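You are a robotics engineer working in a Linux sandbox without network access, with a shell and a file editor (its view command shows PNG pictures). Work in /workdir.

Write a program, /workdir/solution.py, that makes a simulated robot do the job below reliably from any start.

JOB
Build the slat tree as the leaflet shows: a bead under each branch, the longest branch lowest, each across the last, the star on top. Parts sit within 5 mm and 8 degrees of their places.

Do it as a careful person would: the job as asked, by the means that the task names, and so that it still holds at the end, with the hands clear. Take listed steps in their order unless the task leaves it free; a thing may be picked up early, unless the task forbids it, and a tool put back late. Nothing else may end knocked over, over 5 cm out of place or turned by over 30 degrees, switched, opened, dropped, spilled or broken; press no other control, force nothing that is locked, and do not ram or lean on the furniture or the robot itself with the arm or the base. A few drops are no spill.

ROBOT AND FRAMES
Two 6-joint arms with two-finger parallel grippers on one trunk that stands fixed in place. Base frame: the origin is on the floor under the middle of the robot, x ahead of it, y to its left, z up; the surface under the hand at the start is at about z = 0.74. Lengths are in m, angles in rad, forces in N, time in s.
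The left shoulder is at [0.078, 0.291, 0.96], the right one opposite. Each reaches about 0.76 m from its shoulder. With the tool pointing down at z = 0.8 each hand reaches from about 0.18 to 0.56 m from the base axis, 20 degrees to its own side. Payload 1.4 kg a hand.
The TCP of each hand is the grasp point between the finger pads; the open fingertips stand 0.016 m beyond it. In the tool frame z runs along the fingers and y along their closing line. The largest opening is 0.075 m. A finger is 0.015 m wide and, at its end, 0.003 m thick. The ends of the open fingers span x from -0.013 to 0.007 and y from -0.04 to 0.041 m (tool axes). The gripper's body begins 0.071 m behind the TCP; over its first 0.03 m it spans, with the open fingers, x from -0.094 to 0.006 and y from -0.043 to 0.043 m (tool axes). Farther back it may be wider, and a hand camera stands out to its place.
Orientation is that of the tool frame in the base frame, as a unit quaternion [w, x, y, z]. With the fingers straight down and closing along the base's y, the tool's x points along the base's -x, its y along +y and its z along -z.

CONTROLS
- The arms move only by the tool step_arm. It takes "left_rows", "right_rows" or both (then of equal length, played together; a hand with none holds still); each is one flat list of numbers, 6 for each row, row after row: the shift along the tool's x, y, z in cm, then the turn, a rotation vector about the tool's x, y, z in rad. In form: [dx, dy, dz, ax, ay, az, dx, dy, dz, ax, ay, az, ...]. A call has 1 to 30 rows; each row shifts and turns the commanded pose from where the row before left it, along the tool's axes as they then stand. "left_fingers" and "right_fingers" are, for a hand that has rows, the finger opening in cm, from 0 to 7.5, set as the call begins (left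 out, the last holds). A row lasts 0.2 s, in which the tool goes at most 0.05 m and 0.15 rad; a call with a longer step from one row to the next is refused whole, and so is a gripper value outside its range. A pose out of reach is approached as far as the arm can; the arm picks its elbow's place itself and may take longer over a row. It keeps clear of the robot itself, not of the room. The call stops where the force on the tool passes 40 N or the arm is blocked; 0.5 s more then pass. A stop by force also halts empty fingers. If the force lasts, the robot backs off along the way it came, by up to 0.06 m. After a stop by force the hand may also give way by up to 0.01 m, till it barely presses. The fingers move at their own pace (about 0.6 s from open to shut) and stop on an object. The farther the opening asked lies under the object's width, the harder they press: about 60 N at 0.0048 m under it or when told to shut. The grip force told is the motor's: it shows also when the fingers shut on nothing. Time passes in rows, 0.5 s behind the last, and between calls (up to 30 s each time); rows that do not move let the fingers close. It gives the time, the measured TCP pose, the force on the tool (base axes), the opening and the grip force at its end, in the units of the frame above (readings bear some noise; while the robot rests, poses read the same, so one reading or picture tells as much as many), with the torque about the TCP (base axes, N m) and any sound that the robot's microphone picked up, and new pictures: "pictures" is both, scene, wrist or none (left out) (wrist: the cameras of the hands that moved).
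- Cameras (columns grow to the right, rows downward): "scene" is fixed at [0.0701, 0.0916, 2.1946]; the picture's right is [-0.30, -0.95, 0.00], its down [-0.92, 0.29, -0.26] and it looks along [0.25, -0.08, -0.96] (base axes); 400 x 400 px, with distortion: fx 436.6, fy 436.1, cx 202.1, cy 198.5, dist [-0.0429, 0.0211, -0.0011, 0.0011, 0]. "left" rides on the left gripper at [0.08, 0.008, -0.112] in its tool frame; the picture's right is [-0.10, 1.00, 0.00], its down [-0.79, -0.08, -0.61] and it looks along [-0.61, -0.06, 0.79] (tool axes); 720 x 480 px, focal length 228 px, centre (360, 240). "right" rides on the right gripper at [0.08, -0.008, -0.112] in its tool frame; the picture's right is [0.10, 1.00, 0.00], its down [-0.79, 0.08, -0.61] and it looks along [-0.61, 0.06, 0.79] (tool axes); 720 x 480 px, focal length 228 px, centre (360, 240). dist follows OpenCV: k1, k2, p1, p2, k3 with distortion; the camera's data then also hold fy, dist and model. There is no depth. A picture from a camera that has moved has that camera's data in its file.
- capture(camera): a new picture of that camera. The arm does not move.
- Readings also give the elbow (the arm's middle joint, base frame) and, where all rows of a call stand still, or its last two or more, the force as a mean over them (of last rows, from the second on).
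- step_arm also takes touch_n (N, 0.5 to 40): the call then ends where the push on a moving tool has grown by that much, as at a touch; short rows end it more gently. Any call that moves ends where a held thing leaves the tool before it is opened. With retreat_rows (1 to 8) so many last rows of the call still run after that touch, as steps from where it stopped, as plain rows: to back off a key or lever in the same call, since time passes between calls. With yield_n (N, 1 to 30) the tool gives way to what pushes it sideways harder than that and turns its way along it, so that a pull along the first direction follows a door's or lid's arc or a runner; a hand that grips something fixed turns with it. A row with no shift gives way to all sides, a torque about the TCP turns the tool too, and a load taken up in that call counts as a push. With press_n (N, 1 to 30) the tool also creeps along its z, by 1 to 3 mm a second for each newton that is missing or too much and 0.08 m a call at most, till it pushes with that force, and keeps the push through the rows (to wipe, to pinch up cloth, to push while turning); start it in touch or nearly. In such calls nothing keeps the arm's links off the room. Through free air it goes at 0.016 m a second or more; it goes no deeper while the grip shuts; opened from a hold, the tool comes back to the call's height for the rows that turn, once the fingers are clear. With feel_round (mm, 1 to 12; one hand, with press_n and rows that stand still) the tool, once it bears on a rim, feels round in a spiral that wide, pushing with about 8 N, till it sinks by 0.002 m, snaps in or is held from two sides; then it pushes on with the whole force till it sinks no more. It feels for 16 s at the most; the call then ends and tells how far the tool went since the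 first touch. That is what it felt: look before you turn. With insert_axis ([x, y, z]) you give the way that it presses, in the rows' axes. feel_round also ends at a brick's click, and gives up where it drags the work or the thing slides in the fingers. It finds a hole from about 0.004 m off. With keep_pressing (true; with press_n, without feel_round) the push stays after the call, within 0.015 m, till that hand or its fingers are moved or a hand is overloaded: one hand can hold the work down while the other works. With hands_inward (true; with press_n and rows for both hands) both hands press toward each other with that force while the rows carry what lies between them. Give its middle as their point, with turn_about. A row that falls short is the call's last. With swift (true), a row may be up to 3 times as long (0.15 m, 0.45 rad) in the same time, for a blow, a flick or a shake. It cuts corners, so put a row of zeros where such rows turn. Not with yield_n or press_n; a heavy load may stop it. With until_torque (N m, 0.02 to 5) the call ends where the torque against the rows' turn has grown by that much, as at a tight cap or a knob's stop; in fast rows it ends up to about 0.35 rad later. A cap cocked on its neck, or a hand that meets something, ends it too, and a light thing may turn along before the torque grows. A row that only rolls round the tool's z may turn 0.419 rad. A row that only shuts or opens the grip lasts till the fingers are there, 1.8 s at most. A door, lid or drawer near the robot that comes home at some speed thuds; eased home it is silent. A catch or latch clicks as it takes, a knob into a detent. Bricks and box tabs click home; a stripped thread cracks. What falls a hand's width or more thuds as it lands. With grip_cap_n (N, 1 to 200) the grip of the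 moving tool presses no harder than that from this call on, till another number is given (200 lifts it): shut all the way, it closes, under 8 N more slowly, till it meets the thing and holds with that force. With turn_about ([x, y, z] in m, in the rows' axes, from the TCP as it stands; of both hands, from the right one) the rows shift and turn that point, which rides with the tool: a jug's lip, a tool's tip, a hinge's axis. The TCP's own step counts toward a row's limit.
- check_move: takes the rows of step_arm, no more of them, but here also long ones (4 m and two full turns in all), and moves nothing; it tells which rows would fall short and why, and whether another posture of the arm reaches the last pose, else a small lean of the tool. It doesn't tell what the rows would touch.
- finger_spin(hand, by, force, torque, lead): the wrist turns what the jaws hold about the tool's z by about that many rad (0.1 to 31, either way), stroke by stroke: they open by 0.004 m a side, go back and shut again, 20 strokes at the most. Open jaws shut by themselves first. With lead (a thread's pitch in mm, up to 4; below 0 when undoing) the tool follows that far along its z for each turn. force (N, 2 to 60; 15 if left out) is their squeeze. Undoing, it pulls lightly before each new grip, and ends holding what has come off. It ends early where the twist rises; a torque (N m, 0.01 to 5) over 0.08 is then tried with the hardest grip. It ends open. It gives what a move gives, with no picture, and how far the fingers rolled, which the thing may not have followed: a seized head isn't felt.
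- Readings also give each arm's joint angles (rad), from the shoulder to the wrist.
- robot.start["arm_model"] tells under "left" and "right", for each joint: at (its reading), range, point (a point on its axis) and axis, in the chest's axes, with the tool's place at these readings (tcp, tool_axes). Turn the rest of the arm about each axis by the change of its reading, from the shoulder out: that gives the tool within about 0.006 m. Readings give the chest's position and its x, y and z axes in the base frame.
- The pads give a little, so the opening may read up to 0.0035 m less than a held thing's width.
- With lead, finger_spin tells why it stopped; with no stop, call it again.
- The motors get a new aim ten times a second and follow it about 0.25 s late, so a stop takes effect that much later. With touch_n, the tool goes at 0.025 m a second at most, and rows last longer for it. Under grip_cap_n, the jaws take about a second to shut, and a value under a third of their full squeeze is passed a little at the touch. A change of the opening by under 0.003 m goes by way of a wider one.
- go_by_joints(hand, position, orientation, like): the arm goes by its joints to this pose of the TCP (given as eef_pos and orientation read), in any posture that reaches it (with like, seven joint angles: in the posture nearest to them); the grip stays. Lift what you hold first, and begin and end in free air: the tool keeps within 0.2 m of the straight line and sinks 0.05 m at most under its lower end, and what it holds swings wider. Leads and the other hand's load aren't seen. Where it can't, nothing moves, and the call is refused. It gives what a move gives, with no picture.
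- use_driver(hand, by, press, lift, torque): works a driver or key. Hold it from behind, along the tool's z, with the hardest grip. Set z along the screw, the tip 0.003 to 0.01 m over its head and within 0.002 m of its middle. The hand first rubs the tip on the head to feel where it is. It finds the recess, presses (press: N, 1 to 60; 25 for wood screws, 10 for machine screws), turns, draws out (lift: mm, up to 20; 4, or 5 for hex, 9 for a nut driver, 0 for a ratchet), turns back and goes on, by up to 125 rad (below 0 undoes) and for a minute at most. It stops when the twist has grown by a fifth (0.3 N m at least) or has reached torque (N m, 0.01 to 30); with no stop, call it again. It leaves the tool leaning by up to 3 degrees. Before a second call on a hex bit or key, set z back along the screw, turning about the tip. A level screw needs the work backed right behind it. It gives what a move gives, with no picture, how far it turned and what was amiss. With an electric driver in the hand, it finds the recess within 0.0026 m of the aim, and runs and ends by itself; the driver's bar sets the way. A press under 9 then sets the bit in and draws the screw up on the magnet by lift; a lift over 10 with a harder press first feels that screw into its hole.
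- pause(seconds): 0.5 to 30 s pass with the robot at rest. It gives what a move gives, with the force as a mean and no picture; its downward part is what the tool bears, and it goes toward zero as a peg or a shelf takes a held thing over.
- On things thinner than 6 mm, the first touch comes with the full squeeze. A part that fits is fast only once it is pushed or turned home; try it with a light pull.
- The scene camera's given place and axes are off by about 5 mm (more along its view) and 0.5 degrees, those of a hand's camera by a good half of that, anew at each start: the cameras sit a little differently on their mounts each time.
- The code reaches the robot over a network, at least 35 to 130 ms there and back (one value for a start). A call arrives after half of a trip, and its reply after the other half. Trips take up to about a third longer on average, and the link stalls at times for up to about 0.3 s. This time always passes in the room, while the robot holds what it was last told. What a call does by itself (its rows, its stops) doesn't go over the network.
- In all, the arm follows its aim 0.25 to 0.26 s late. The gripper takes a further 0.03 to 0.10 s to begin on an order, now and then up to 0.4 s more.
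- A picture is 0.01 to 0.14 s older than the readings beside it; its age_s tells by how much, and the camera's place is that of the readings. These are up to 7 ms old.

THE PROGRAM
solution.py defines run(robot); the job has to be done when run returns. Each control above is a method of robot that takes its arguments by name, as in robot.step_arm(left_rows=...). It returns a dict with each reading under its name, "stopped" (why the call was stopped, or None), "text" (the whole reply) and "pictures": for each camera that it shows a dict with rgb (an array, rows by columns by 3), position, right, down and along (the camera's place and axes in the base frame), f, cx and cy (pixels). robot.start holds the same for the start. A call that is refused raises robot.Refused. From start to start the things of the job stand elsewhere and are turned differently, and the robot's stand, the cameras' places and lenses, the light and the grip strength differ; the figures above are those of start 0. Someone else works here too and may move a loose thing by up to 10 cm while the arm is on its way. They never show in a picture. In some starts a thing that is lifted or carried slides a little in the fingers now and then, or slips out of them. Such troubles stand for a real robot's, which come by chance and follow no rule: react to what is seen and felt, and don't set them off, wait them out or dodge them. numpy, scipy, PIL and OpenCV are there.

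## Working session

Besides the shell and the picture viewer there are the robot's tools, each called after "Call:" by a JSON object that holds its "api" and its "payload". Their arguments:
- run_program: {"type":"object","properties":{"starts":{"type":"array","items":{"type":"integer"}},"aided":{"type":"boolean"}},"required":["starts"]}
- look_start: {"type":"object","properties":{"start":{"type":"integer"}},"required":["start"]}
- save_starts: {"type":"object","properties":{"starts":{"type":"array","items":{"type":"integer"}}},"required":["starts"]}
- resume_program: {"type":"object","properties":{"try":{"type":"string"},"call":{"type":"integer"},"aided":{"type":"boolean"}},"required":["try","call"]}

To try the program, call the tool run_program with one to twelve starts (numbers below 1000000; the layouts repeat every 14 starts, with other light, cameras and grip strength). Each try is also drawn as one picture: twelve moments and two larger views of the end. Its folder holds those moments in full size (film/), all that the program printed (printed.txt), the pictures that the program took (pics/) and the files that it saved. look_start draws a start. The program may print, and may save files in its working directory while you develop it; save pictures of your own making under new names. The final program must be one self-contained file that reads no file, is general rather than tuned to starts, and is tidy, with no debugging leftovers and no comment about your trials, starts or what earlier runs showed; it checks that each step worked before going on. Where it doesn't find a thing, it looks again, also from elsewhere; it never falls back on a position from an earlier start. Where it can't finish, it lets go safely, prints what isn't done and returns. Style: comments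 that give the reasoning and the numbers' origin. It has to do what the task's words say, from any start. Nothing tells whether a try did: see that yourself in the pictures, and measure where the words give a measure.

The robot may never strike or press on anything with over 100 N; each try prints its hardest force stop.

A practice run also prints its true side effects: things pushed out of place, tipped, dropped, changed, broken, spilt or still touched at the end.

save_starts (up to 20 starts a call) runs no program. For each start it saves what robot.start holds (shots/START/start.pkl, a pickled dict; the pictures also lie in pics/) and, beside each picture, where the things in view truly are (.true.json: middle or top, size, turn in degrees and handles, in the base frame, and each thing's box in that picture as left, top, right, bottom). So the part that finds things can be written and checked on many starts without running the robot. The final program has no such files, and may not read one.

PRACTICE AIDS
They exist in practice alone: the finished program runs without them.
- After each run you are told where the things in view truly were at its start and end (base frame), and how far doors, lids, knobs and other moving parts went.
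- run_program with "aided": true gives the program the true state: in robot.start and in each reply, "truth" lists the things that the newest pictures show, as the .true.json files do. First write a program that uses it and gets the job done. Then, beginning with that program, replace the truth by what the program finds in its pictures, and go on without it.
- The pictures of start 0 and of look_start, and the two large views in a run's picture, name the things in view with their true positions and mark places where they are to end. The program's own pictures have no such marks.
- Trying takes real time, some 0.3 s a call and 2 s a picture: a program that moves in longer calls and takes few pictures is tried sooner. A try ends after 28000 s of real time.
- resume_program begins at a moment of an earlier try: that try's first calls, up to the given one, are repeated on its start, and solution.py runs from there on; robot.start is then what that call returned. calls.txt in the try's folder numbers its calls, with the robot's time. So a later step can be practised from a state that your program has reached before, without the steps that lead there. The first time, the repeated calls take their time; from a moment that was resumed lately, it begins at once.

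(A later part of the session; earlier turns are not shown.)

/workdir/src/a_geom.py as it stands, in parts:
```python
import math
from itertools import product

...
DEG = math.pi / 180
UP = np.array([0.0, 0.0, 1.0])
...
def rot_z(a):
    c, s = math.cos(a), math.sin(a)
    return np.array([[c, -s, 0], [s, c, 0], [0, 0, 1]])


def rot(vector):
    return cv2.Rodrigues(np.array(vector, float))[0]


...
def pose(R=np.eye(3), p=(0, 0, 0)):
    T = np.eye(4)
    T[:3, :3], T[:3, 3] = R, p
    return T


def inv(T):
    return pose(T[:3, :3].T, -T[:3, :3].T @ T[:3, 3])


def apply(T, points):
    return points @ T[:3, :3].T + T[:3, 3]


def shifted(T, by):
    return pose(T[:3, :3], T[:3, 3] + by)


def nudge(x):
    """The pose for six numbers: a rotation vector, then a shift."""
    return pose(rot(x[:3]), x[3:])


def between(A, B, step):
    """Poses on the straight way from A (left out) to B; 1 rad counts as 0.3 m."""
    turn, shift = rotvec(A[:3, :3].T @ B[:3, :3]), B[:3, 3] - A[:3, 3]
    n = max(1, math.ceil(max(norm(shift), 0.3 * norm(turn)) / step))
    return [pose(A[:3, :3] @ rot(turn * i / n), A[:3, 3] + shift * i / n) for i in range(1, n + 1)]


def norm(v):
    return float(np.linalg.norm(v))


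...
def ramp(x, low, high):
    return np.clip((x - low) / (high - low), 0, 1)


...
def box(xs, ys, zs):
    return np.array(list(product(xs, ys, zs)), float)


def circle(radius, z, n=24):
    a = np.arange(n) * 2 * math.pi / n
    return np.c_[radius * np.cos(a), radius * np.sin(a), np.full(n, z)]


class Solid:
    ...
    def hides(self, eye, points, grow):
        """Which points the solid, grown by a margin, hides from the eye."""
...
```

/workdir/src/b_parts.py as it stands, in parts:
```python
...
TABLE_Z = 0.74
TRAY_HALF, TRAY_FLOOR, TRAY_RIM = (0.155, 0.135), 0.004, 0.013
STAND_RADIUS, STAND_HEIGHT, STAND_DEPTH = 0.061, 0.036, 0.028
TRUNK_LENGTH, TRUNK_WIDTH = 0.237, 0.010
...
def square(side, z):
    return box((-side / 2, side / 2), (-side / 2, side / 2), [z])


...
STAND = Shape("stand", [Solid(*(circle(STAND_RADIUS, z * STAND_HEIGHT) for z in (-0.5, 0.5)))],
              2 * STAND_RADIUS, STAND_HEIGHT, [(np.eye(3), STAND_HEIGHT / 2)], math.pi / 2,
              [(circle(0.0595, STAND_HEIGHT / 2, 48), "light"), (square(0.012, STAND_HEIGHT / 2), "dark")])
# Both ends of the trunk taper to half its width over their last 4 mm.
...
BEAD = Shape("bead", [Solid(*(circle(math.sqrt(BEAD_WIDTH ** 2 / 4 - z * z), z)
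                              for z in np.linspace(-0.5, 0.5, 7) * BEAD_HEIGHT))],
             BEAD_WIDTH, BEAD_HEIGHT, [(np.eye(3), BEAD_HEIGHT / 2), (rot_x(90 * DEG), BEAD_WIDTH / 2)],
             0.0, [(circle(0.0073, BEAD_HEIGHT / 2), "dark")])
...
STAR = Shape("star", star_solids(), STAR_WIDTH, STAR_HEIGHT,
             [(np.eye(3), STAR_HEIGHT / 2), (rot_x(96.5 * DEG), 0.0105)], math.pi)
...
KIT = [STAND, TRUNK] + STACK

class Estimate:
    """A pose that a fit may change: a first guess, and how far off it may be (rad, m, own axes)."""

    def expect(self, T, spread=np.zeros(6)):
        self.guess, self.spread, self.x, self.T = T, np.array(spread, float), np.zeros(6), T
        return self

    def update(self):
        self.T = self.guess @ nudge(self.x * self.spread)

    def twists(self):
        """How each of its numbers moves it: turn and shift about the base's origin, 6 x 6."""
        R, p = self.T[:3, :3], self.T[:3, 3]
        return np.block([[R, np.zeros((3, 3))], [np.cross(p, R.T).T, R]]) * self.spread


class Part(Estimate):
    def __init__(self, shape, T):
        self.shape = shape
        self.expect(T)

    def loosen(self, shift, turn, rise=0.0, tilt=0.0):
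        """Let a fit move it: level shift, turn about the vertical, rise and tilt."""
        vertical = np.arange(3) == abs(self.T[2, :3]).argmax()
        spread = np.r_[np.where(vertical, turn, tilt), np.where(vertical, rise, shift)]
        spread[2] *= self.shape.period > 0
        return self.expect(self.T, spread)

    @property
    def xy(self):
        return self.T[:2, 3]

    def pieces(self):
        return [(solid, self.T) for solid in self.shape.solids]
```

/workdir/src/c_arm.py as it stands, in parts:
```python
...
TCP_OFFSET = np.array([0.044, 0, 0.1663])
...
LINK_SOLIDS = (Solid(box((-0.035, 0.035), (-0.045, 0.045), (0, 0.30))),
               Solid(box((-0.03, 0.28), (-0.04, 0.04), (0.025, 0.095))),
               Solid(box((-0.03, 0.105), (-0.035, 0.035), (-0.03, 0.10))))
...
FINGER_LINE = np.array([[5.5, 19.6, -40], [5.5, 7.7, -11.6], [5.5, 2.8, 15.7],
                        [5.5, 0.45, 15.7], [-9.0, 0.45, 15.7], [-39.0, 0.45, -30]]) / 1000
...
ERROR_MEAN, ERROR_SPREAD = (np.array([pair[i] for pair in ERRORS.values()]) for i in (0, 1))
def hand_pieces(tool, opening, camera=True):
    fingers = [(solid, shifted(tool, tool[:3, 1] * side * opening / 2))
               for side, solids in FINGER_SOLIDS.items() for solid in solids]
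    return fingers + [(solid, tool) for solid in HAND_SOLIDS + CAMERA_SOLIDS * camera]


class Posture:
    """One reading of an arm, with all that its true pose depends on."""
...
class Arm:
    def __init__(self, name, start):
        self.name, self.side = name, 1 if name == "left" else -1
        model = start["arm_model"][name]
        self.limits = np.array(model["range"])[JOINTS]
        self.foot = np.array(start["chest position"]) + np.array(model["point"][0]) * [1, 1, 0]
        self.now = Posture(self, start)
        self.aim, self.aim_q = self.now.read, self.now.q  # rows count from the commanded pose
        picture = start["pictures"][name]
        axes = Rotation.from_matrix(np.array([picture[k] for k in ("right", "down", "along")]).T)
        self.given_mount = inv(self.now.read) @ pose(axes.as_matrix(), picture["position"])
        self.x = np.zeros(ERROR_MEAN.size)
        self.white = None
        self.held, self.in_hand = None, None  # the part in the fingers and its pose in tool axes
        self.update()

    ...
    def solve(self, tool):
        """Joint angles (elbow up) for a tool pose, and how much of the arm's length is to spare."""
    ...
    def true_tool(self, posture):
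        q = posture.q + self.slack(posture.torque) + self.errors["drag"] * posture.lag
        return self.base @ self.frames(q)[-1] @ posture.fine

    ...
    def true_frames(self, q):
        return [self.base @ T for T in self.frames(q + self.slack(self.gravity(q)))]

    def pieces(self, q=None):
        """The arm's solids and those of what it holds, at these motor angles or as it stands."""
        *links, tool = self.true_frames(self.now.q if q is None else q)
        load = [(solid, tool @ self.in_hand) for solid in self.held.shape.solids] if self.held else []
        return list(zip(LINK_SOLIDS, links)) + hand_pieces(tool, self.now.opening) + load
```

View /workdir/v1.png

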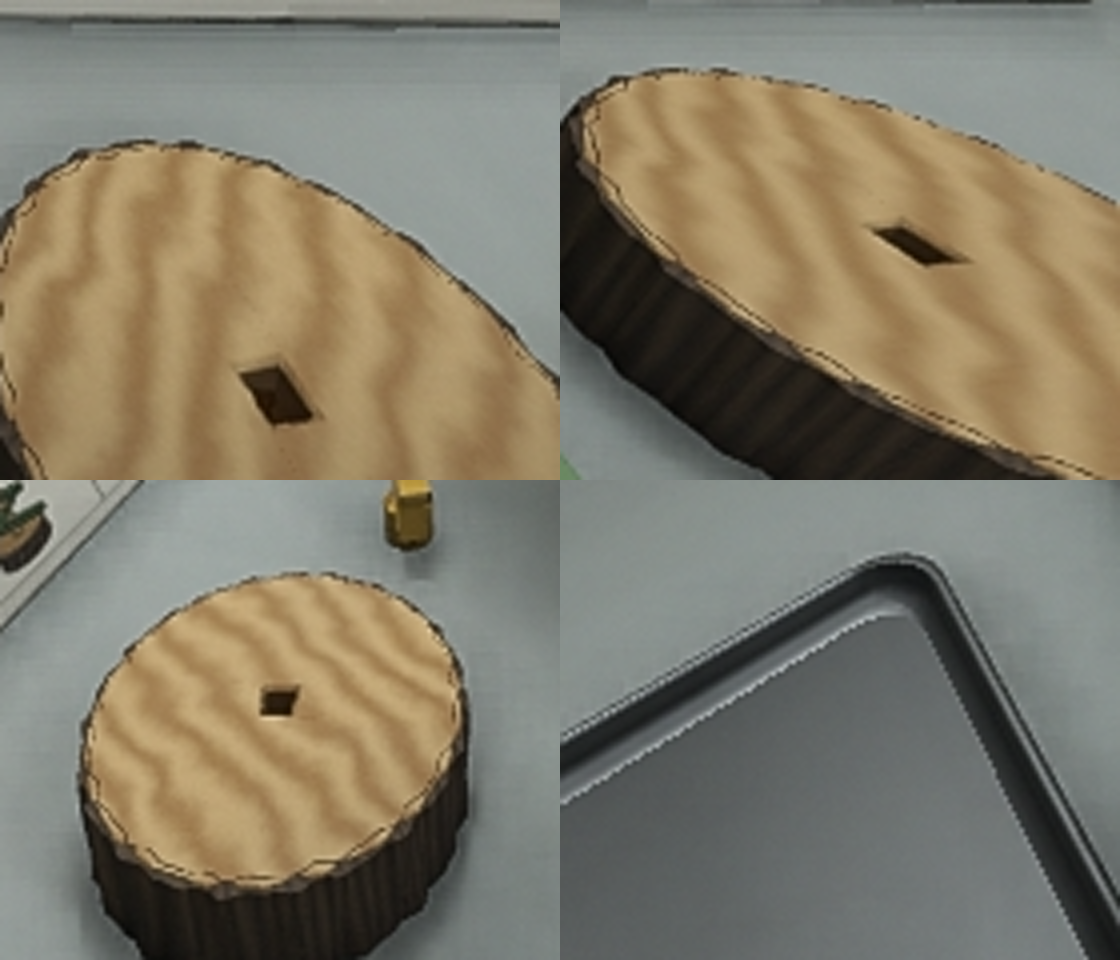

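```bash
cd /workdir; python3 - <<'E'
s=open('src/b_parts.py').read()
i=s.index('class Estimate:')
s=s[:i]+'''class Estimate:
    """A pose that a fit may change: a first guess, and how far off it may be (rad, m, own axes).

    With a parent (the hand that holds a part, the trunk that bears it) it rides on that.
    """

    parent = None

    def expect(self, local, spread=np.zeros(6)):
        self.guess, self.spread, self.x = local, np.array(spread, float), np.zeros(6)
        self.update()
        return self

    def update(self):
        self.local = self.guess @ nudge(self.x * self.spread)

    @property
    def T(self):
        return self.parent.T @ self.local if self.parent else self.local

    def levers(self):
        """For each estimate that it depends on, how that one's numbers move it."""
        return {self: twists(self.T) * self.spread, **(self.parent.levers() if self.parent else {})}


class Part(Estimate):
    def __init__(self, shape, local, parent=None):
        self.shape, self.parent = shape, parent
        self.expect(local)

    def attach(self, parent):
        T, self.parent = self.T, parent
        self.expect(inv(parent.T) @ T if parent else T)

    def loosen(self, shift, turn, rise=0.0, tilt=0.0):
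        """Let a fit move it: level shift, turn about the vertical, rise and tilt."""
        vertical = np.arange(3) == abs(self.T[2, :3]).argmax()
        spread = np.r_[np.where(vertical, turn, tilt), np.where(vertical, rise, shift)]
        spread[2] *= self.shape.period > 0
        return self.expect(self.local, spread)

    @property
    def xy(self):
        return self.T[:2, 3]

    def pieces(self):
        T = self.T
        return [(solid, T) for solid in self.shape.solids]


'''
s=s.replace('0.004, 0.013\nSTAND_R','0.004, 0.014\nSTAND_R').replace('square(0.012, STAND_HEIGHT / 2)','square(0.0105, STAND_HEIGHT / 2 - 0.001)')
open('src/b_parts.py','w').write(s)
s=open('src/a_geom.py').read()
s=s.replace('''def between(''','''def twists(T):
    """Turns about a pose's axes and shifts along them, as turns and shifts about the base's origin."""
    R, (x, y, z) = T[:3, :3], T[:3, 3]
    out = np.zeros((6, 6))
    out[:3, :3] = out[3:, 3:] = R
    out[3:, :3] = np.array([[0, -z, y], [z, 0, -x], [-y, x, 0]]) @ R
    return out


def between(''')
open('src/a_geom.py','w').write(s)
s=open('src/c_arm.py').read()
s=s.replace('''        self.held, self.in_hand = None, None  # the part in the fingers and its pose in tool axes
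''','''        self.held = None
''').replace('tool @ self.in_hand','tool @ self.held.local')
s=s.replace('''    @property
    def tool(self):''','''    def levers(self, posture):
        """How each of the errors moves the tool."""
        upper, fore, wrist, tool = self.true_frames(posture.q)
        knuckle = apply(tool, -TCP_OFFSET)
        axes = np.array([-self.side * UP, upper[:3, 1], fore[:3, 1], wrist[:3, 1],
                         self.side * wrist[:3, 2], -self.side * tool[:3, 2]])
        joints = np.c_[axes, np.cross([self.foot, upper[:3, 3], fore[:3, 3], wrist[:3, 3], knuckle, knuckle], axes)].T
        blocks = [joints * k for k in (1, posture.torque, np.tanh(posture.torque / 0.1), posture.lag)]
        return np.hstack(blocks + [twists(pose(p=self.foot)), np.zeros((6, 6))]) * ERROR_SPREAD.ravel()

    @property
    def tool(self):''')
open('src/c_arm.py','w').write(s)
E
cat > src/d_see.py <<'E'
# ---------------------------------------------------------------- seeing

VIEW_SPREAD = np.repeat([0.12 * DEG, 0.0004], 3)  # what the calibrated arm model leaves open
EDGE_NOISE = 0.4  # px


def tint(rgb):
    """log(R/G) and log(G/B): they tell colours apart however bright the light is."""
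    logs = np.log(cv2.GaussianBlur(rgb.astype(np.float32), (0, 0), 0.6) + 4)
    return logs[..., :2] - logs[..., 1:]


def likeness(kind, maps):
    """From 0 to 1, how well pixels have a kind of part's colour.

    Against the grey table the tints are: branch -0.17, 0.28; bead 0.15, 0.25;
    stand 0.22, 0.33; trunk and bark 0.19, 0.16; star 0.24, 0.85.
    """
    red, yellow = maps[..., 1], maps[..., 2]
    if kind == "branch":
        return ramp(-red, 0.03, 0.13) * ramp(yellow, 0, 0.1)
    if kind == "star":
        return ramp(yellow, 0.3, 0.6) * ramp(red, 0.03, 0.1)
    if kind == "trunk":
        return ramp(red, 0.04, 0.15) * ramp(red - 0.62 * yellow, -0.02, 0.04)
    return ramp(red + 0.3 * yellow, 0.06, 0.18) * ramp(red - 0.36 * yellow, -0.01, 0.02)


def hull_of(pixels):
    return cv2.convexHull(np.float32(pixels))[:, 0]


def summit(curves, at):
    """The places of the curves' peaks near these indices, between the samples."""
    at = at.clip(1, curves.shape[1] - 2)
    a, b, c = (curves[np.arange(len(at)), at + k] for k in (-1, 0, 1))
    return at + np.clip(0.5 * (a - c) / np.minimum(a - 2 * b + c, -1e-6), -1, 1)


class View(Estimate):
    """A hand camera's picture. Its pose T is that of the tool when it was taken."""

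    def __init__(self, arm, picture, other):
        self.arm, self.posture = arm, arm.now
        self.f, self.centre = picture["f"], np.array([picture["cx"], picture["cy"]]) - 0.5
        rgb = picture["rgb"]
        self.size = np.array(rgb.shape[1::-1])
        self.expect(np.eye(4), VIEW_SPREAD)
        self.other_arm = other.pieces(load=False)
        tints = tint(rgb)
        if arm.white is None:  # the camera's colour cast, from the table's brighter half
            u, v = self.pixels_of(box(np.arange(0.3, 0.7, 0.01), np.arange(-0.4, 0.4, 0.01), [TABLE_Z])).T
            light = rgb[v, u].max(1)
            arm.white = np.median(tints[v, u][(light > np.percentile(light[light < 235], 30)) & (light < 235)], 0)
        self.maps = np.dstack([rgb @ np.float32([0.299, 0.587, 0.114]), tints - arm.white])

    def update(self):
        super().update()
        self.tool = self.arm.true_tool(self.posture) @ self.local
        self.camera = self.tool @ self.arm.mount
        self.eye = self.camera[:3, 3]

    @property
    def T(self):
        return self.tool

    def levers(self):
        return {self: twists(self.T) * self.spread, self.arm: self.arm_levers}

    @cached_property
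    def arm_levers(self):
        return self.arm.levers(self.posture)

    def camera_levers(self):
        seat = twists(self.camera) * ERROR_SPREAD[-1]
        return {**self.levers(), self.arm: np.hstack([self.arm_levers[:, :-6], seat])}

    def ahead(self, points):
        return (points - self.eye) @ self.camera[:3, :3]

    def project(self, points):
        Q = self.ahead(points)
        return Q[..., :2] / np.maximum(Q[..., 2:], 1e-3) * self.f + self.centre

    def frames(self, pixels, border=4):
        return ((pixels > border) & (pixels < self.size - 1 - border)).all(-1)

    def pixels_of(self, points):
        pixels = self.project(points)
        return pixels[self.frames(pixels)].round().astype(int)

    def drop(self, pixels, z):
        """Where the pixels' rays meet the level z (far away for rays that rise)."""
        rays = np.c_[(np.atleast_2d(pixels) - self.centre) / self.f, np.ones(np.size(pixels) // 2)] @ self.camera[:3, :3].T
        return self.eye + rays * (self.eye[2] - z) / np.maximum(-rays[:, 2:], 1e-3)

    def robot(self):
        return hand_pieces(self.T, self.posture.opening, camera=False) + self.other_arm

    def cover(self, pieces, grow):
        """A mask of the pixels that the pieces cover, grown by so many pixels."""
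        mask = np.zeros(self.maps.shape[:2], np.uint8)
        for solid, T in pieces:
            points = apply(T, np.vstack([solid.corners, solid.dots]))
            points = points[self.ahead(points)[:, 2] > 0.005]
            if len(points):
                cv2.fillConvexPoly(mask, np.int32(hull_of(self.project(points)).round()), 1)
        return cv2.dilate(mask, np.ones((2 * grow + 1,) * 2)) > 0

    def unhidden(self, points, pieces):
        """Which of these points, all of one part, lie behind none of the pieces."""
        seen = np.ones(len(points), bool)
        if len(points) and pieces:
            rays = points - self.eye
            rays /= np.linalg.norm(rays, axis=1)[:, None]
            middles = np.array([apply(T, solid.middle) for solid, T in pieces]) - self.eye
            miss = (middles ** 2).sum(1) - (middles @ rays.T).max(1).clip(0) ** 2
            for (solid, T), squared in zip(pieces, miss):
                if squared < (solid.radius + 0.003) ** 2:
                    back = inv(T)
                    seen &= ~solid.hides(apply(back, self.eye), apply(back, points), 0.0012)
        return seen

    def along(self, corners, gap=3):
        """Points every few pixels on the corners' outline, and its outward normals in the picture."""
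        depth, pixels = self.ahead(corners)[:, 2], self.project(corners)
        if depth.min() < 0.01:
            return np.zeros((0, 3)), np.zeros((0, 2))
        a = cv2.convexHull(np.float32(pixels), returnPoints=False)[:, 0]
        b = np.roll(a, -1)
        sides = pixels[b] - pixels[a]
        lengths = np.linalg.norm(sides, axis=1) + 1e-9
        ends = np.cumsum(lengths)
        spots = np.arange(gap / 2, ends[-1], max(gap, ends[-1] / 400))
        k = np.searchsorted(ends, spots)
        a, b, share = a[k], b[k], 1 - (ends[k] - spots) / lengths[k]
        share = share * depth[a] / (share * depth[a] + (1 - share) * depth[b])
        points = corners[a] + (corners[b] - corners[a]) * share[:, None]
        inside = self.frames(self.project(points))
        return points[inside], (sides[k, ::-1] * [1, -1] / lengths[k, None])[inside]

    def edges(self, kind, pixels, normals, reach):
        """Search along the normals for a part's edge; gives the edge's pixels and where there was one.

        Colour tells which edge is the part's, but is blurred; brightness then tells its exact place.
        """
        steps = np.arange(-reach - 3, reach + 3.1, 0.5)
        lines = pixels[:, None] + normals[:, None] * steps[:, None]
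        profiles = sum(cv2.remap(self.maps, np.float32(lines + normals[:, None, ::-1] * [side, -side]), None,
                                 cv2.INTER_CUBIC, borderMode=cv2.BORDER_REPLICATE) for side in (-1, 0, 1)) / 3
        steps, each = steps[6:-6], np.arange(len(pixels))
        slope = profiles[:, 7:-5, 0] - profiles[:, 5:-7, 0]
        if kind in ("dark", "light"):
            slope = slope if kind == "dark" else -slope
            best = slope.argmax(1)
            found = (slope[each, best] > 8) & (best > 0) & (best < len(steps) - 1)
            place = summit(slope, best)
        else:
            total = np.cumsum(likeness(kind, profiles), axis=1)
            fall = (total[:, 5:-7] - total[:, :-12] - total[:, 11:-1] + total[:, 6:-6]) / 5
            rough = (fall - 0.1 * abs(steps) / reach).argmax(1)
            found, slope = fall[each, rough] > 0.35, abs(slope)
            best = (slope * np.exp(-0.5 * ((steps - steps[rough, None]) / 1.3) ** 2)).argmax(1)
            place = np.where(slope[each, best] > 5, summit(slope, best), summit(fall, rough))
        return pixels + normals * (steps[0] + 0.5 * place)[:, None], found


class Marks:
    """Points of a thing (its own axes) and the pixels where a view shows them.

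    Only the miss along each normal counts. Neighbours on an outline err alike, so
    many of them weigh little more than a few.
    """

    def __init__(self, view, thing, points, pixels, normals, sought=0, noise=EDGE_NOISE):
        self.view, self.thing, self.points, self.pixels, self.normals = view, thing, points, pixels, normals
        self.sought, self.noise = sought, noise
        self.weight = (1 + len(points) / 10) ** -0.7 / noise ** 2

    def misses(self):
        return ((self.view.project(apply(self.thing.T, self.points)) - self.pixels) * self.normals).sum(1)

    def hits(self):
        return np.exp(-0.5 * self.misses() ** 2).sum()

    def equations(self):
        """Normal equations for a small motion of the thing against the camera; far misses weigh little."""
        view, misses = self.view, self.misses()
        points = apply(self.thing.T, self.points)
        Q = view.ahead(points)
        pull = np.c_[self.normals, -(self.normals * Q[:, :2]).sum(1) / Q[:, 2]] * view.f / Q[:, 2:]
        pull = pull @ view.camera[:3, :3].T
        J = np.c_[np.cross(points, pull), pull]
        weighted = J.T * self.weight / (1 + (misses / (2 * self.noise)) ** 2)
        return weighted @ J, weighted @ misses


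def agreement(marks, thing):
    """The share of a thing's visible outline that the pictures bear out, and that outline's size."""
    mine = [m for m in marks if m.thing is thing]
    sought = sum(m.sought for m in mine)
    return sum(m.hits() for m in mine) / max(sought, 1), sought


def fit(marks, free, rounds=3):
    """Gauss-Newton: change the free estimates (arms before views) till the marks agree."""
    ends = np.cumsum([len(e.x) for e in free])
    columns = {e: np.arange(end - len(e.x), end) for e, end in zip(free, ends)}
    for _ in range(rounds):
        H, g = np.eye(ends[-1]), np.concatenate([e.x for e in free])
        for m in marks:
            levers = m.thing.levers()
            for e, lever in m.view.camera_levers().items():
                levers[e] = levers.get(e, 0) - lever
            used = [e for e in levers if e in columns]
            if used and len(m.points):
                A, b = m.equations()
                L, at = np.hstack([levers[e] for e in used]), np.concatenate([columns[e] for e in used])
                H[np.ix_(at, at)] += L.T @ A @ L
                g[at] += L.T @ b
        step = np.linalg.solve(H, g)
        for e in free:
            e.x = e.x - step[columns[e]]
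            e.update()


def trace(view, part, scene, reach):
    """Marks on a part's outline and rims, sought within so many pixels of where it should be."""
    T, shape = part.T, part.shape
    lines = []
    eye = apply(inv(T), view.eye)
    for solid in shape.solids:
        points, normals = view.along(apply(T, solid.corners))
        beyond, outer = 2 * apply(inv(T), points) - eye, np.ones(len(points), bool)
        for other in shape.solids:
            if other is not solid:
                outer &= ~other.hides(eye, beyond, 0.0002)
        lines.append((shape.kind, points[outer], normals[outer]))
    if abs(eye[2]) - shape.height / 2 > 0.4 * norm(eye):  # a rim shows well from 24 degrees up
        lines += [(kind, *view.along(apply(T, rim * [1, 1, np.sign(eye[2])]), 2)) for rim, kind in shape.rims]
    lines = [line for line in lines if len(line[1])]
    hiders = view.robot() + [piece for p in scene if p is not part for piece in p.pieces()] if lines else []
    marks = []
    for kind, points, normals in lines:
        seen = view.unhidden(points, hiders)
        if seen.any():
            points, normals = points[seen], normals[seen]
            pixels, found = view.edges(kind, view.project(points), normals, reach if kind == shape.kind else min(reach, 3))
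            marks.append(Marks(view, part, apply(inv(T), points[found]), pixels[found], normals[found],
                               len(points), max(EDGE_NOISE, reach / 5)))
    return marks


def trace_fingers(view, reach):
    """Marks on the black fingers' outline: they tell how the camera sits on the hand."""
    spans = ((0.1, 0.85, 10), (0.2, 0.9, 8), (0.4, 0.6, 3), (0.3, 0.7, 3), (0.1, 1, 14))
    line = FINGER_LINE + [0, view.posture.opening / 2, 0]
    points, ways = (np.array(column) for column in zip(
        *((a + (b - a) * share, b - a) for a, b, span in zip(line, line[1:], spans) for share in np.linspace(*span))))
    points, ways = np.vstack([points, points * [1, -1, 1]]), np.vstack([ways, ways * [-1, 1, -1]])
    pixels = view.project(apply(view.T, points))
    normals = (view.project(apply(view.T, points + ways / 100)) - pixels)[:, ::-1] * [-1, 1]
    normals /= np.linalg.norm(normals, axis=1)[:, None]
    pixels, found = view.edges("dark", pixels, normals, reach)
    return Marks(view, view, points[found], pixels[found], normals[found], noise=max(EDGE_NOISE, reach / 5))


def match(views, parts, scene, free, reaches):
    """Trace the parts and fit, seeking more narrowly each time; gives the last marks."""
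    for reach in reaches:
        marks = [m for view in views for part in parts for m in trace(view, part, scene, reach)]
        fit(marks, free, 2)
    return marks


def lying(shape, rest, yaw, xy, floor):
    """The pose of a part that lies in one of its ways, its length along yaw."""
    turn, height = shape.rests[rest]
    return pose(rot_z(yaw) @ turn, [*xy, floor + height])


def guesses(view, outline, shapes, fallen):
    """For a blob's outline: the shapes and poses that could show so, each with its overlap."""
    floor = TABLE_Z + TRAY_FLOOR / 2
    xy, (length, width), angle = cv2.minAreaRect(np.float32(view.drop(outline, floor + 0.007)[:, :2]))
    yaw, area = (angle + 90 * (width > length)) * DEG, cv2.contourArea(outline)
    if norm(xy - view.eye[:2]) > min(0.55, 3.5 * (view.eye[2] - floor)):
        return
    for shape in shapes:
        for rest in range(len(shape.rests) if fallen else 1):
            turns = 12 if shape is STAR or (shape is BEAD and rest) else 1
            for turn in np.arange(turns) * math.pi * (1 + rest) / turns:
                T = lying(shape, rest, yaw + turn, xy, floor)
                for _ in range(2):
                    model = hull_of(view.project(apply(T, shape.corners)))
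                    if not 0.4 < cv2.contourArea(model) / area < 2.5:
                        break
                    spots = [view.drop(o, T[2, 3]) for o in (outline, model)]
                    T = shifted(T, np.subtract(*((s.min(0) + s.max(0)) / 2 for s in spots)))
                else:
                    model = hull_of(view.project(apply(T, shape.corners)))
                    common = cv2.intersectConvexConvex(outline, model)[0]
                    yield common / (area + cv2.contourArea(model) - common), Part(shape, T)


def sightings(view, shapes, known=(), fallen=False):
    """Parts of these shapes that lie in plain view, other than the known ones, with their scores."""
    blind = view.cover(view.robot(), 2)
    taken = view.cover([piece for p in known for piece in p.pieces()], 2)
    seen = []
    for kind in sorted({shape.kind for shape in shapes}):
        mask = np.uint8((likeness(kind, view.maps) > 0.5) & (view.maps[..., 0] > 12) & ~taken)
        mask = cv2.morphologyEx(mask, cv2.MORPH_OPEN, cv2.getStructuringElement(cv2.MORPH_CROSS, (3, 3)))
        for contour in cv2.findContours(mask, cv2.RETR_EXTERNAL, cv2.CHAIN_APPROX_NONE)[0]:
            contour = contour[:, 0]
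            if cv2.contourArea(contour) < 25 or not view.frames(contour, 1).all() or blind[tuple(contour.T[::-1])].any():
                continue
            outline = hull_of(np.vstack([contour + d for d in ((0.5, 0), (-0.5, 0), (0, 0.5), (0, -0.5))]))
            options = guesses(view, outline, {shape for shape in shapes if shape.kind == kind}, fallen)
            scored = []
            for overlap, part in sorted(options, key=lambda option: -option[0])[:3]:
                if overlap > 0.55:
                    marks = match([view], [part], known, [part.loosen(0.005, 0.15)], (4, 2))
                    scored.append((agreement(marks, part)[0], part))
            seen += sorted((s for s in scored if s[0] > 0.55), key=lambda s: -s[0])[:1]
    return seen


E
python3 - <<'E'
s=open('/workdir/src/a_geom.py').read()
s=s.replace('from itertools','from functools import cached_property\nfrom itertools');open('/workdir/src/a_geom.py','w').write(s)
s=open('/workdir/src/c_arm.py').read()
s=s.replace('def pieces(self, q=None):','def pieces(self, q=None, load=True):').replace('''        load = [(solid, tool @ self.held.local) for solid in self.held.shape.solids] if self.held else []
        return list(zip(LINK_SOLIDS, links)) + hand_pieces(tool, self.now.opening) + load''','''        held = [(solid, tool @ self.held.local) for solid in self.held.shape.solids] if load and self.held else []
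        return list(zip(LINK_SOLIDS, links)) + hand_pieces(tool, self.now.opening) + held''');open('/workdir/src/c_arm.py','w').write(s)
E
cat > dev/lib.py <<'E'
import os;os.environ['OMP_NUM_THREADS']='1'
import glob,pickle,json,sys,time
for f in sorted(glob.glob('/workdir/src/*.py')): exec(compile(open(f).read(),f,'exec'))
cv2.setNumThreads(1)
np.set_printoptions(precision=3,suppress=True,linewidth=190)
def load(d):
    L=pickle.load(open(d+'/log.pkl','rb'));files={c:iter(sorted(glob.glob(f'{d}/pics/*_{c}.png'),key=lambda f:int(f.split('/')[-1].split('_')[0]))) for c in('left','right','scene')}
    for n,k,r in L:
        if isinstance(r,dict):
            for c,p in r['pictures'].items(): p['file']=next(files[c],None)
    return L
def pic(p): return dict(p,rgb=cv2.imread(p['file'])[...,::-1].copy())
def sdir(s): return glob.glob(f'/workdir/runs/00[56]_start{s}')[0]
def truth(L):
    out={}
    for n,k,r in L:
        for t in r.get('truth',[]): out[(t['name'],tuple(t['centre']))]=t
    return list(out.values())
def survey_views(s):
    L=load(sdir(s));st=L[0][2];arms=[Arm(n,st) for n in('left','right')]
    yield arms,truth(L)
    for n,k,r in L:
        for a in arms:
            for row in np.reshape(k.get(a.name+'_rows',[]),(-1,6)): a.aim=a.aim@pose(rot(row[3:]),row[:3]/100)
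            a.now=Posture(a,r)
            if k:a.now.lag=a.solve(a.aim)[0]-a.now.q
        for a,o in zip(arms,arms[::-1]): yield View(a,pic(r['pictures'][a.name]),o)
def draw(view,parts,marks=(),sc=2,rgb=None):
    m=view.maps;g=m[...,0];im=np.dstack([g*np.exp(-m[...,2]),g,g*np.exp(m[...,1])]).clip(0,255).astype(np.uint8)
    im=cv2.resize(im,None,fx=sc,fy=sc,interpolation=cv2.INTER_CUBIC)
    for p in parts:
        for so,T in (p.pieces() if hasattr(p,'pieces') else [p]):
            P=apply(T,so.corners)
            if view.ahead(P)[:,2].min()>.01: cv2.polylines(im,[np.int32(((hull_of(view.project(P))+.5)*sc-.5)*8)],True,(255,0,255),1,cv2.LINE_AA,3)
    for k in marks:
        if k.view is view:
            for u in k.pixels: cv2.circle(im,tuple(np.int32((u+.5)*sc)),1,(255,255,0),-1)
    return im[::-1,::-1].copy()
E
cat > dev/v1.py <<'E'
from lib import *
s=int(sys.argv[1]);G=survey_views(s);arms,tr=next(G);ims=[]
for v in G:
    t=time.time();S=sightings(v,KIT);print(v.arm.name,round(time.time()-t,2),' '.join(f'{p.shape.name[:4]}:{sc:.2f}' for sc,p in S))
    ims.append(draw(v,[p for _,p in S]+v.robot(),sc=1))
cv2.imwrite('../v1.png',np.vstack([np.hstack([ims[i],ims[i+1]]) for i in (2,6,16)]))
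E
cd dev; python3 v1.py 0
```

```text
left 0.1 bead:0.86 bead:0.85 bead:0.90 bead:0.87 158 :0.95 180 :0.91 48 m:0.83 70 m:0.93 136 :0.96 92 m:0.93 star:0.85 trun:0.93
right 0.07 bead:0.96 bead:0.83 bead:0.86 bead:0.86 bead:0.85 bead:0.89 bead:0.82 92 m:0.94 star:0.81
left 0.09 bead:0.84 bead:0.87 bead:0.93 bead:0.85 180 :0.90 48 m:0.81 70 m:0.91 136 :0.95 92 m:0.91 star:0.92 trun:0.91
right 0.05 bead:0.93 bead:0.84 bead:0.94 bead:0.84 bead:0.96 bead:0.94 bead:0.91 158 :0.89 92 m:0.89
left 0.06 bead:0.94 bead:0.84 bead:0.93 180 :0.95 48 m:0.92 star:0.94
right 0.08 bead:0.62 bead:0.61 bead:0.92 bead:0.88 bead:0.90 bead:0.88 bead:0.96 bead:0.89 bead:0.93 158 :0.87 star:0.83 trun:0.95
left 0.08 bead:0.86 bead:0.88 158 :0.92 180 :0.90 48 m:0.95 70 m:0.92 136 :0.89 92 m:0.99
right 0.05 bead:0.87 bead:0.84 bead:0.86 bead:0.87 bead:0.87 bead:0.84 star:0.93
left 0.03 114 :0.97 158 :0.96 stan:0.58
right 0.04 bead:0.92 bead:0.88 bead:0.86 star:0.83
left 0.06 bead:0.72 bead:0.87 92 m:0.97 158 :0.97 114 :0.92 136 :0.96
right 0.07 bead:0.85 bead:0.85 bead:0.95 92 m:0.97 star:0.91 trun:0.96
left 0.07 bead:0.92 bead:0.92 bead:0.64 bead:0.88 bead:0.90 92 m:0.94 star:0.87
right 0.05 bead:0.89 bead:0.84 158 :0.75 92 m:0.95
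left 0.04 114 :0.98
right 0.03 bead:0.56
left 0.07 bead:0.68 bead:0.59 bead:0.91 bead:0.90 bead:0.97 114 :0.91 158 :0.84 star:0.87 trun:0.88
right 0.05 bead:0.56 bead:0.68 bead:0.79 bead:0.78 star:0.83
left 0.03 bead:0.63 158 :0.90
right 0.05 bead:0.89 star:0.79
left 0.02 48 m:0.93
right 0.02 bead:0.85 bead:0.88
left 0.07 bead:0.84 bead:0.84 bead:0.89 92 m:0.99 114 :0.91 136 :0.85 180 :0.92 70 m:0.89
right 0.06 bead:0.88 bead:0.88 bead:0.84 bead:0.84 bead:0.83 bead:0.79 92 m:0.98 trun:0.93
```

View /workdir/v1.png

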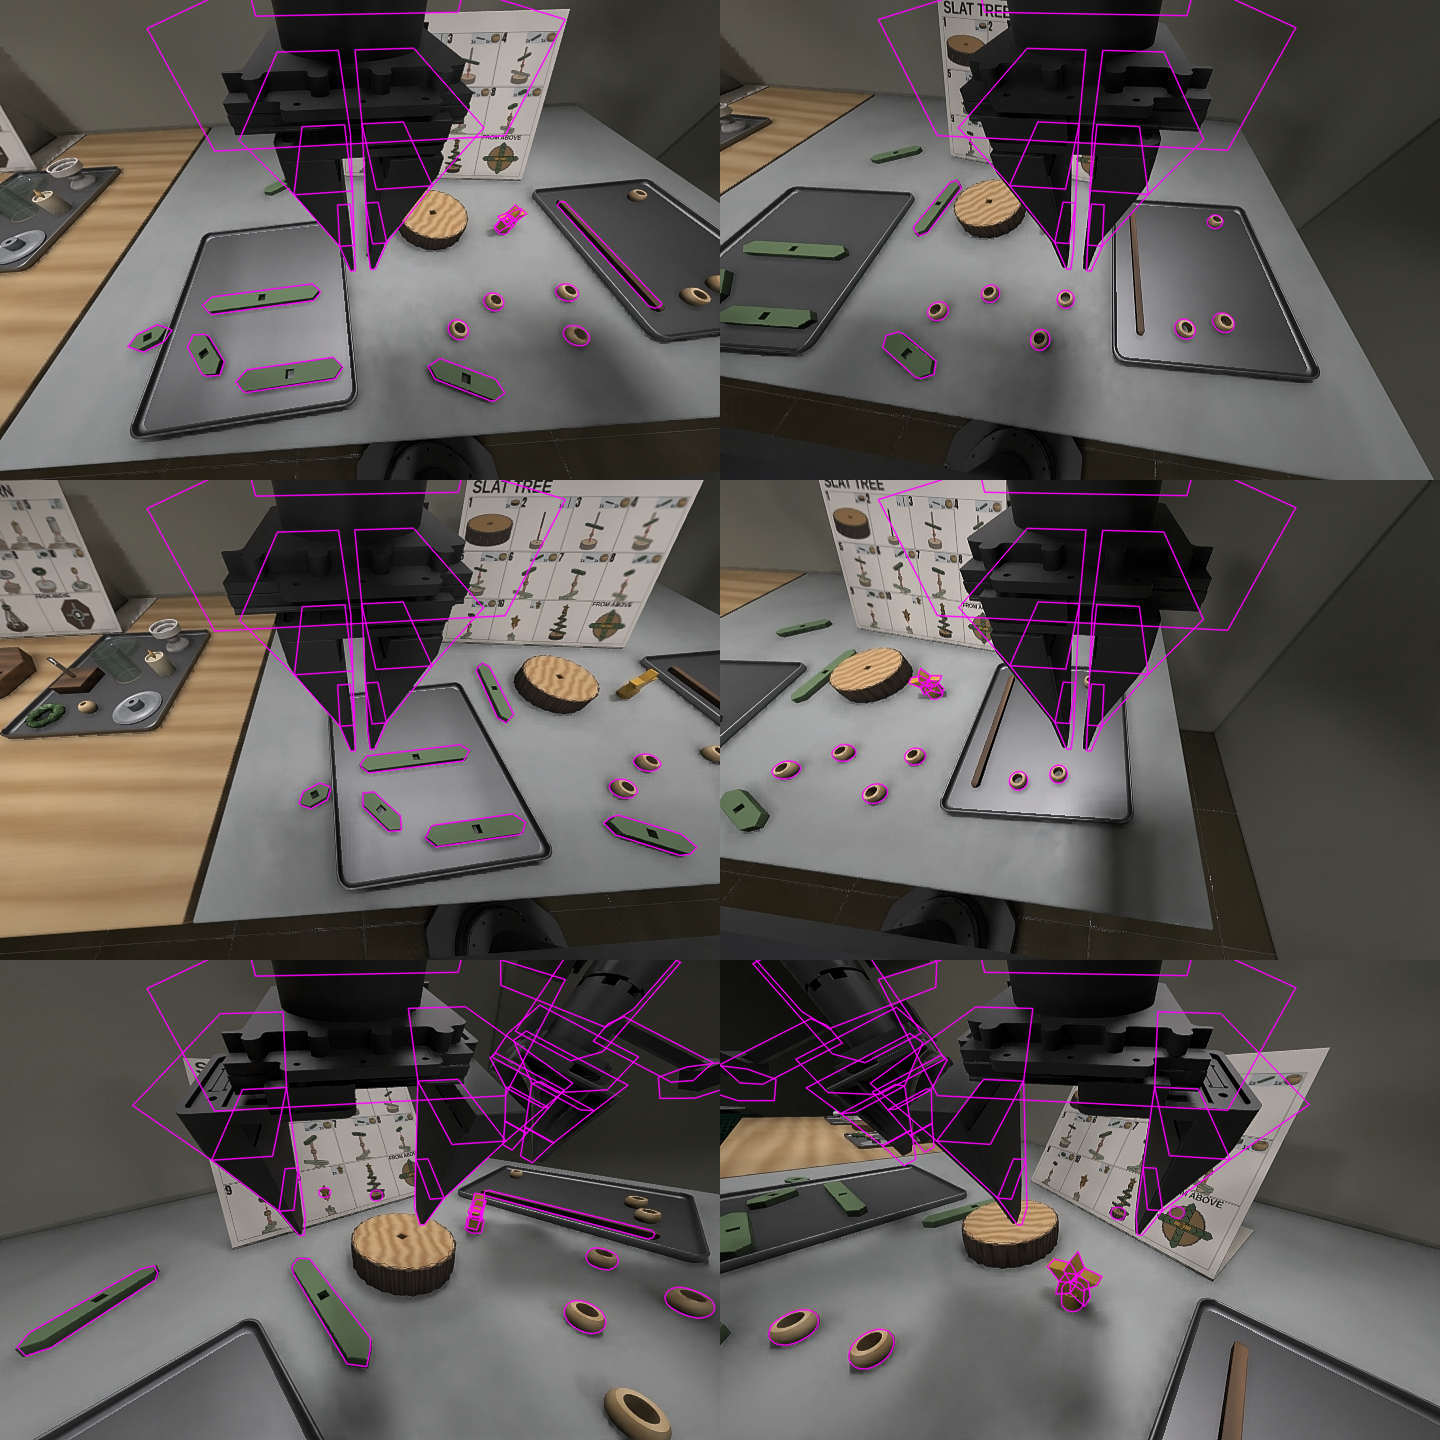

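```bash
cd /workdir/dev; cat > v2.py <<'E'
from lib import *
ims=[]
for s in (0,3,6,9):
  G=survey_views(s);arms,tr=next(G)
  for i,v in enumerate(G):
    if i not in(6,12,13,16):continue
    m=np.uint8((likeness('stand',v.maps)>.5)&(v.maps[...,0]>12))
    m = cv2.morphologyEx(m, cv2.MORPH_OPEN, cv2.getStructuringElement(cv2.MORPH_CROSS, (3, 3)))
    u=v.project(np.array(tr[0]['centre']))
    c=min((c for c in cv2.findContours(m,0,1)[0] if len(c)>100),key=lambda c:norm(c[:,0].mean(0)-u))
    g=list(guesses(v,hull_of(c[:,0]),[STAND],False))
    if not g: print(s,i,'none');continue
    o,p=g[0];M=match([v],[p],[],[p.loosen(.005,.15,.005,.05)],(4,3,2,2))
    print(s,i,round(o,2),[(k.sought,len(k.points),round(k.hits()),round(float(np.median(k.misses())),2)) for k in M if len(k.points)])
    im=draw(v,[],M,3);u=(np.array([720,480])-v.project(p.T[:3,3]))*3;ims.append(cv2.getRectSubPix(im,(360,330),tuple(u)))
ims=ims[:12]+[ims[0]*0]*(12-len(ims))
cv2.imwrite('../v1.png',np.vstack([np.hstack(ims[i:i+4]) for i in (0,4,8)]))
E
python3 v2.py
```

```text
0 6 0.9 [(73, 73, 52, -0.49), (92, 89, 74, -0.13), (10, 10, 9, 0.25)]
0 12 0.87 [(107, 106, 81, -0.41), (134, 132, 117, -0.0), (15, 15, 14, 0.17)]
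0 13 0.88 [(87, 87, 67, -0.12), (107, 105, 92, -0.15), (12, 12, 12, 0.03)]
0 16 0.88 [(95, 94, 70, -0.2), (116, 110, 92, -0.06), (13, 12, 10, 0.13)]
3 6 0.79 [(94, 37, 26, -0.05), (119, 35, 24, -0.02), (13, 9, 6, 0.63)]
3 12 0.9 [(109, 109, 75, 0.24), (137, 133, 113, -0.2), (15, 15, 14, 0.23)]
3 13 0.91 [(97, 97, 68, 0.16), (120, 117, 101, -0.18), (13, 13, 12, -0.0)]
3 16 0.73 [(156, 59, 49, -0.04), (197, 48, 41, 0.02)]
6 6 0.97 [(79, 79, 65, -0.3), (99, 95, 80, 0.09), (11, 11, 10, 0.02)]
6 12 0.93 [(91, 91, 70, -0.12), (112, 108, 95, 0.0), (12, 12, 12, 0.08)]
6 13 0.86 [(102, 102, 77, -0.34), (127, 123, 110, -0.05), (14, 14, 11, 0.31)]
6 16 0.93 [(96, 96, 71, -0.26), (117, 111, 91, 0.06), (13, 13, 11, 0.21)]
9 6 0.93 [(76, 76, 55, -0.1), (95, 90, 75, -0.3), (10, 10, 8, 0.15)]
9 12 0.92 [(100, 100, 75, -0.36), (123, 117, 105, -0.04), (14, 14, 13, 0.13)]
9 13 0.92 [(96, 96, 72, -0.02), (119, 115, 100, -0.17), (13, 13, 12, 0.18)]
9 16 0.87 [(100, 100, 73, 0.08), (122, 115, 91, -0.23), (14, 13, 10, 0.25)]
```

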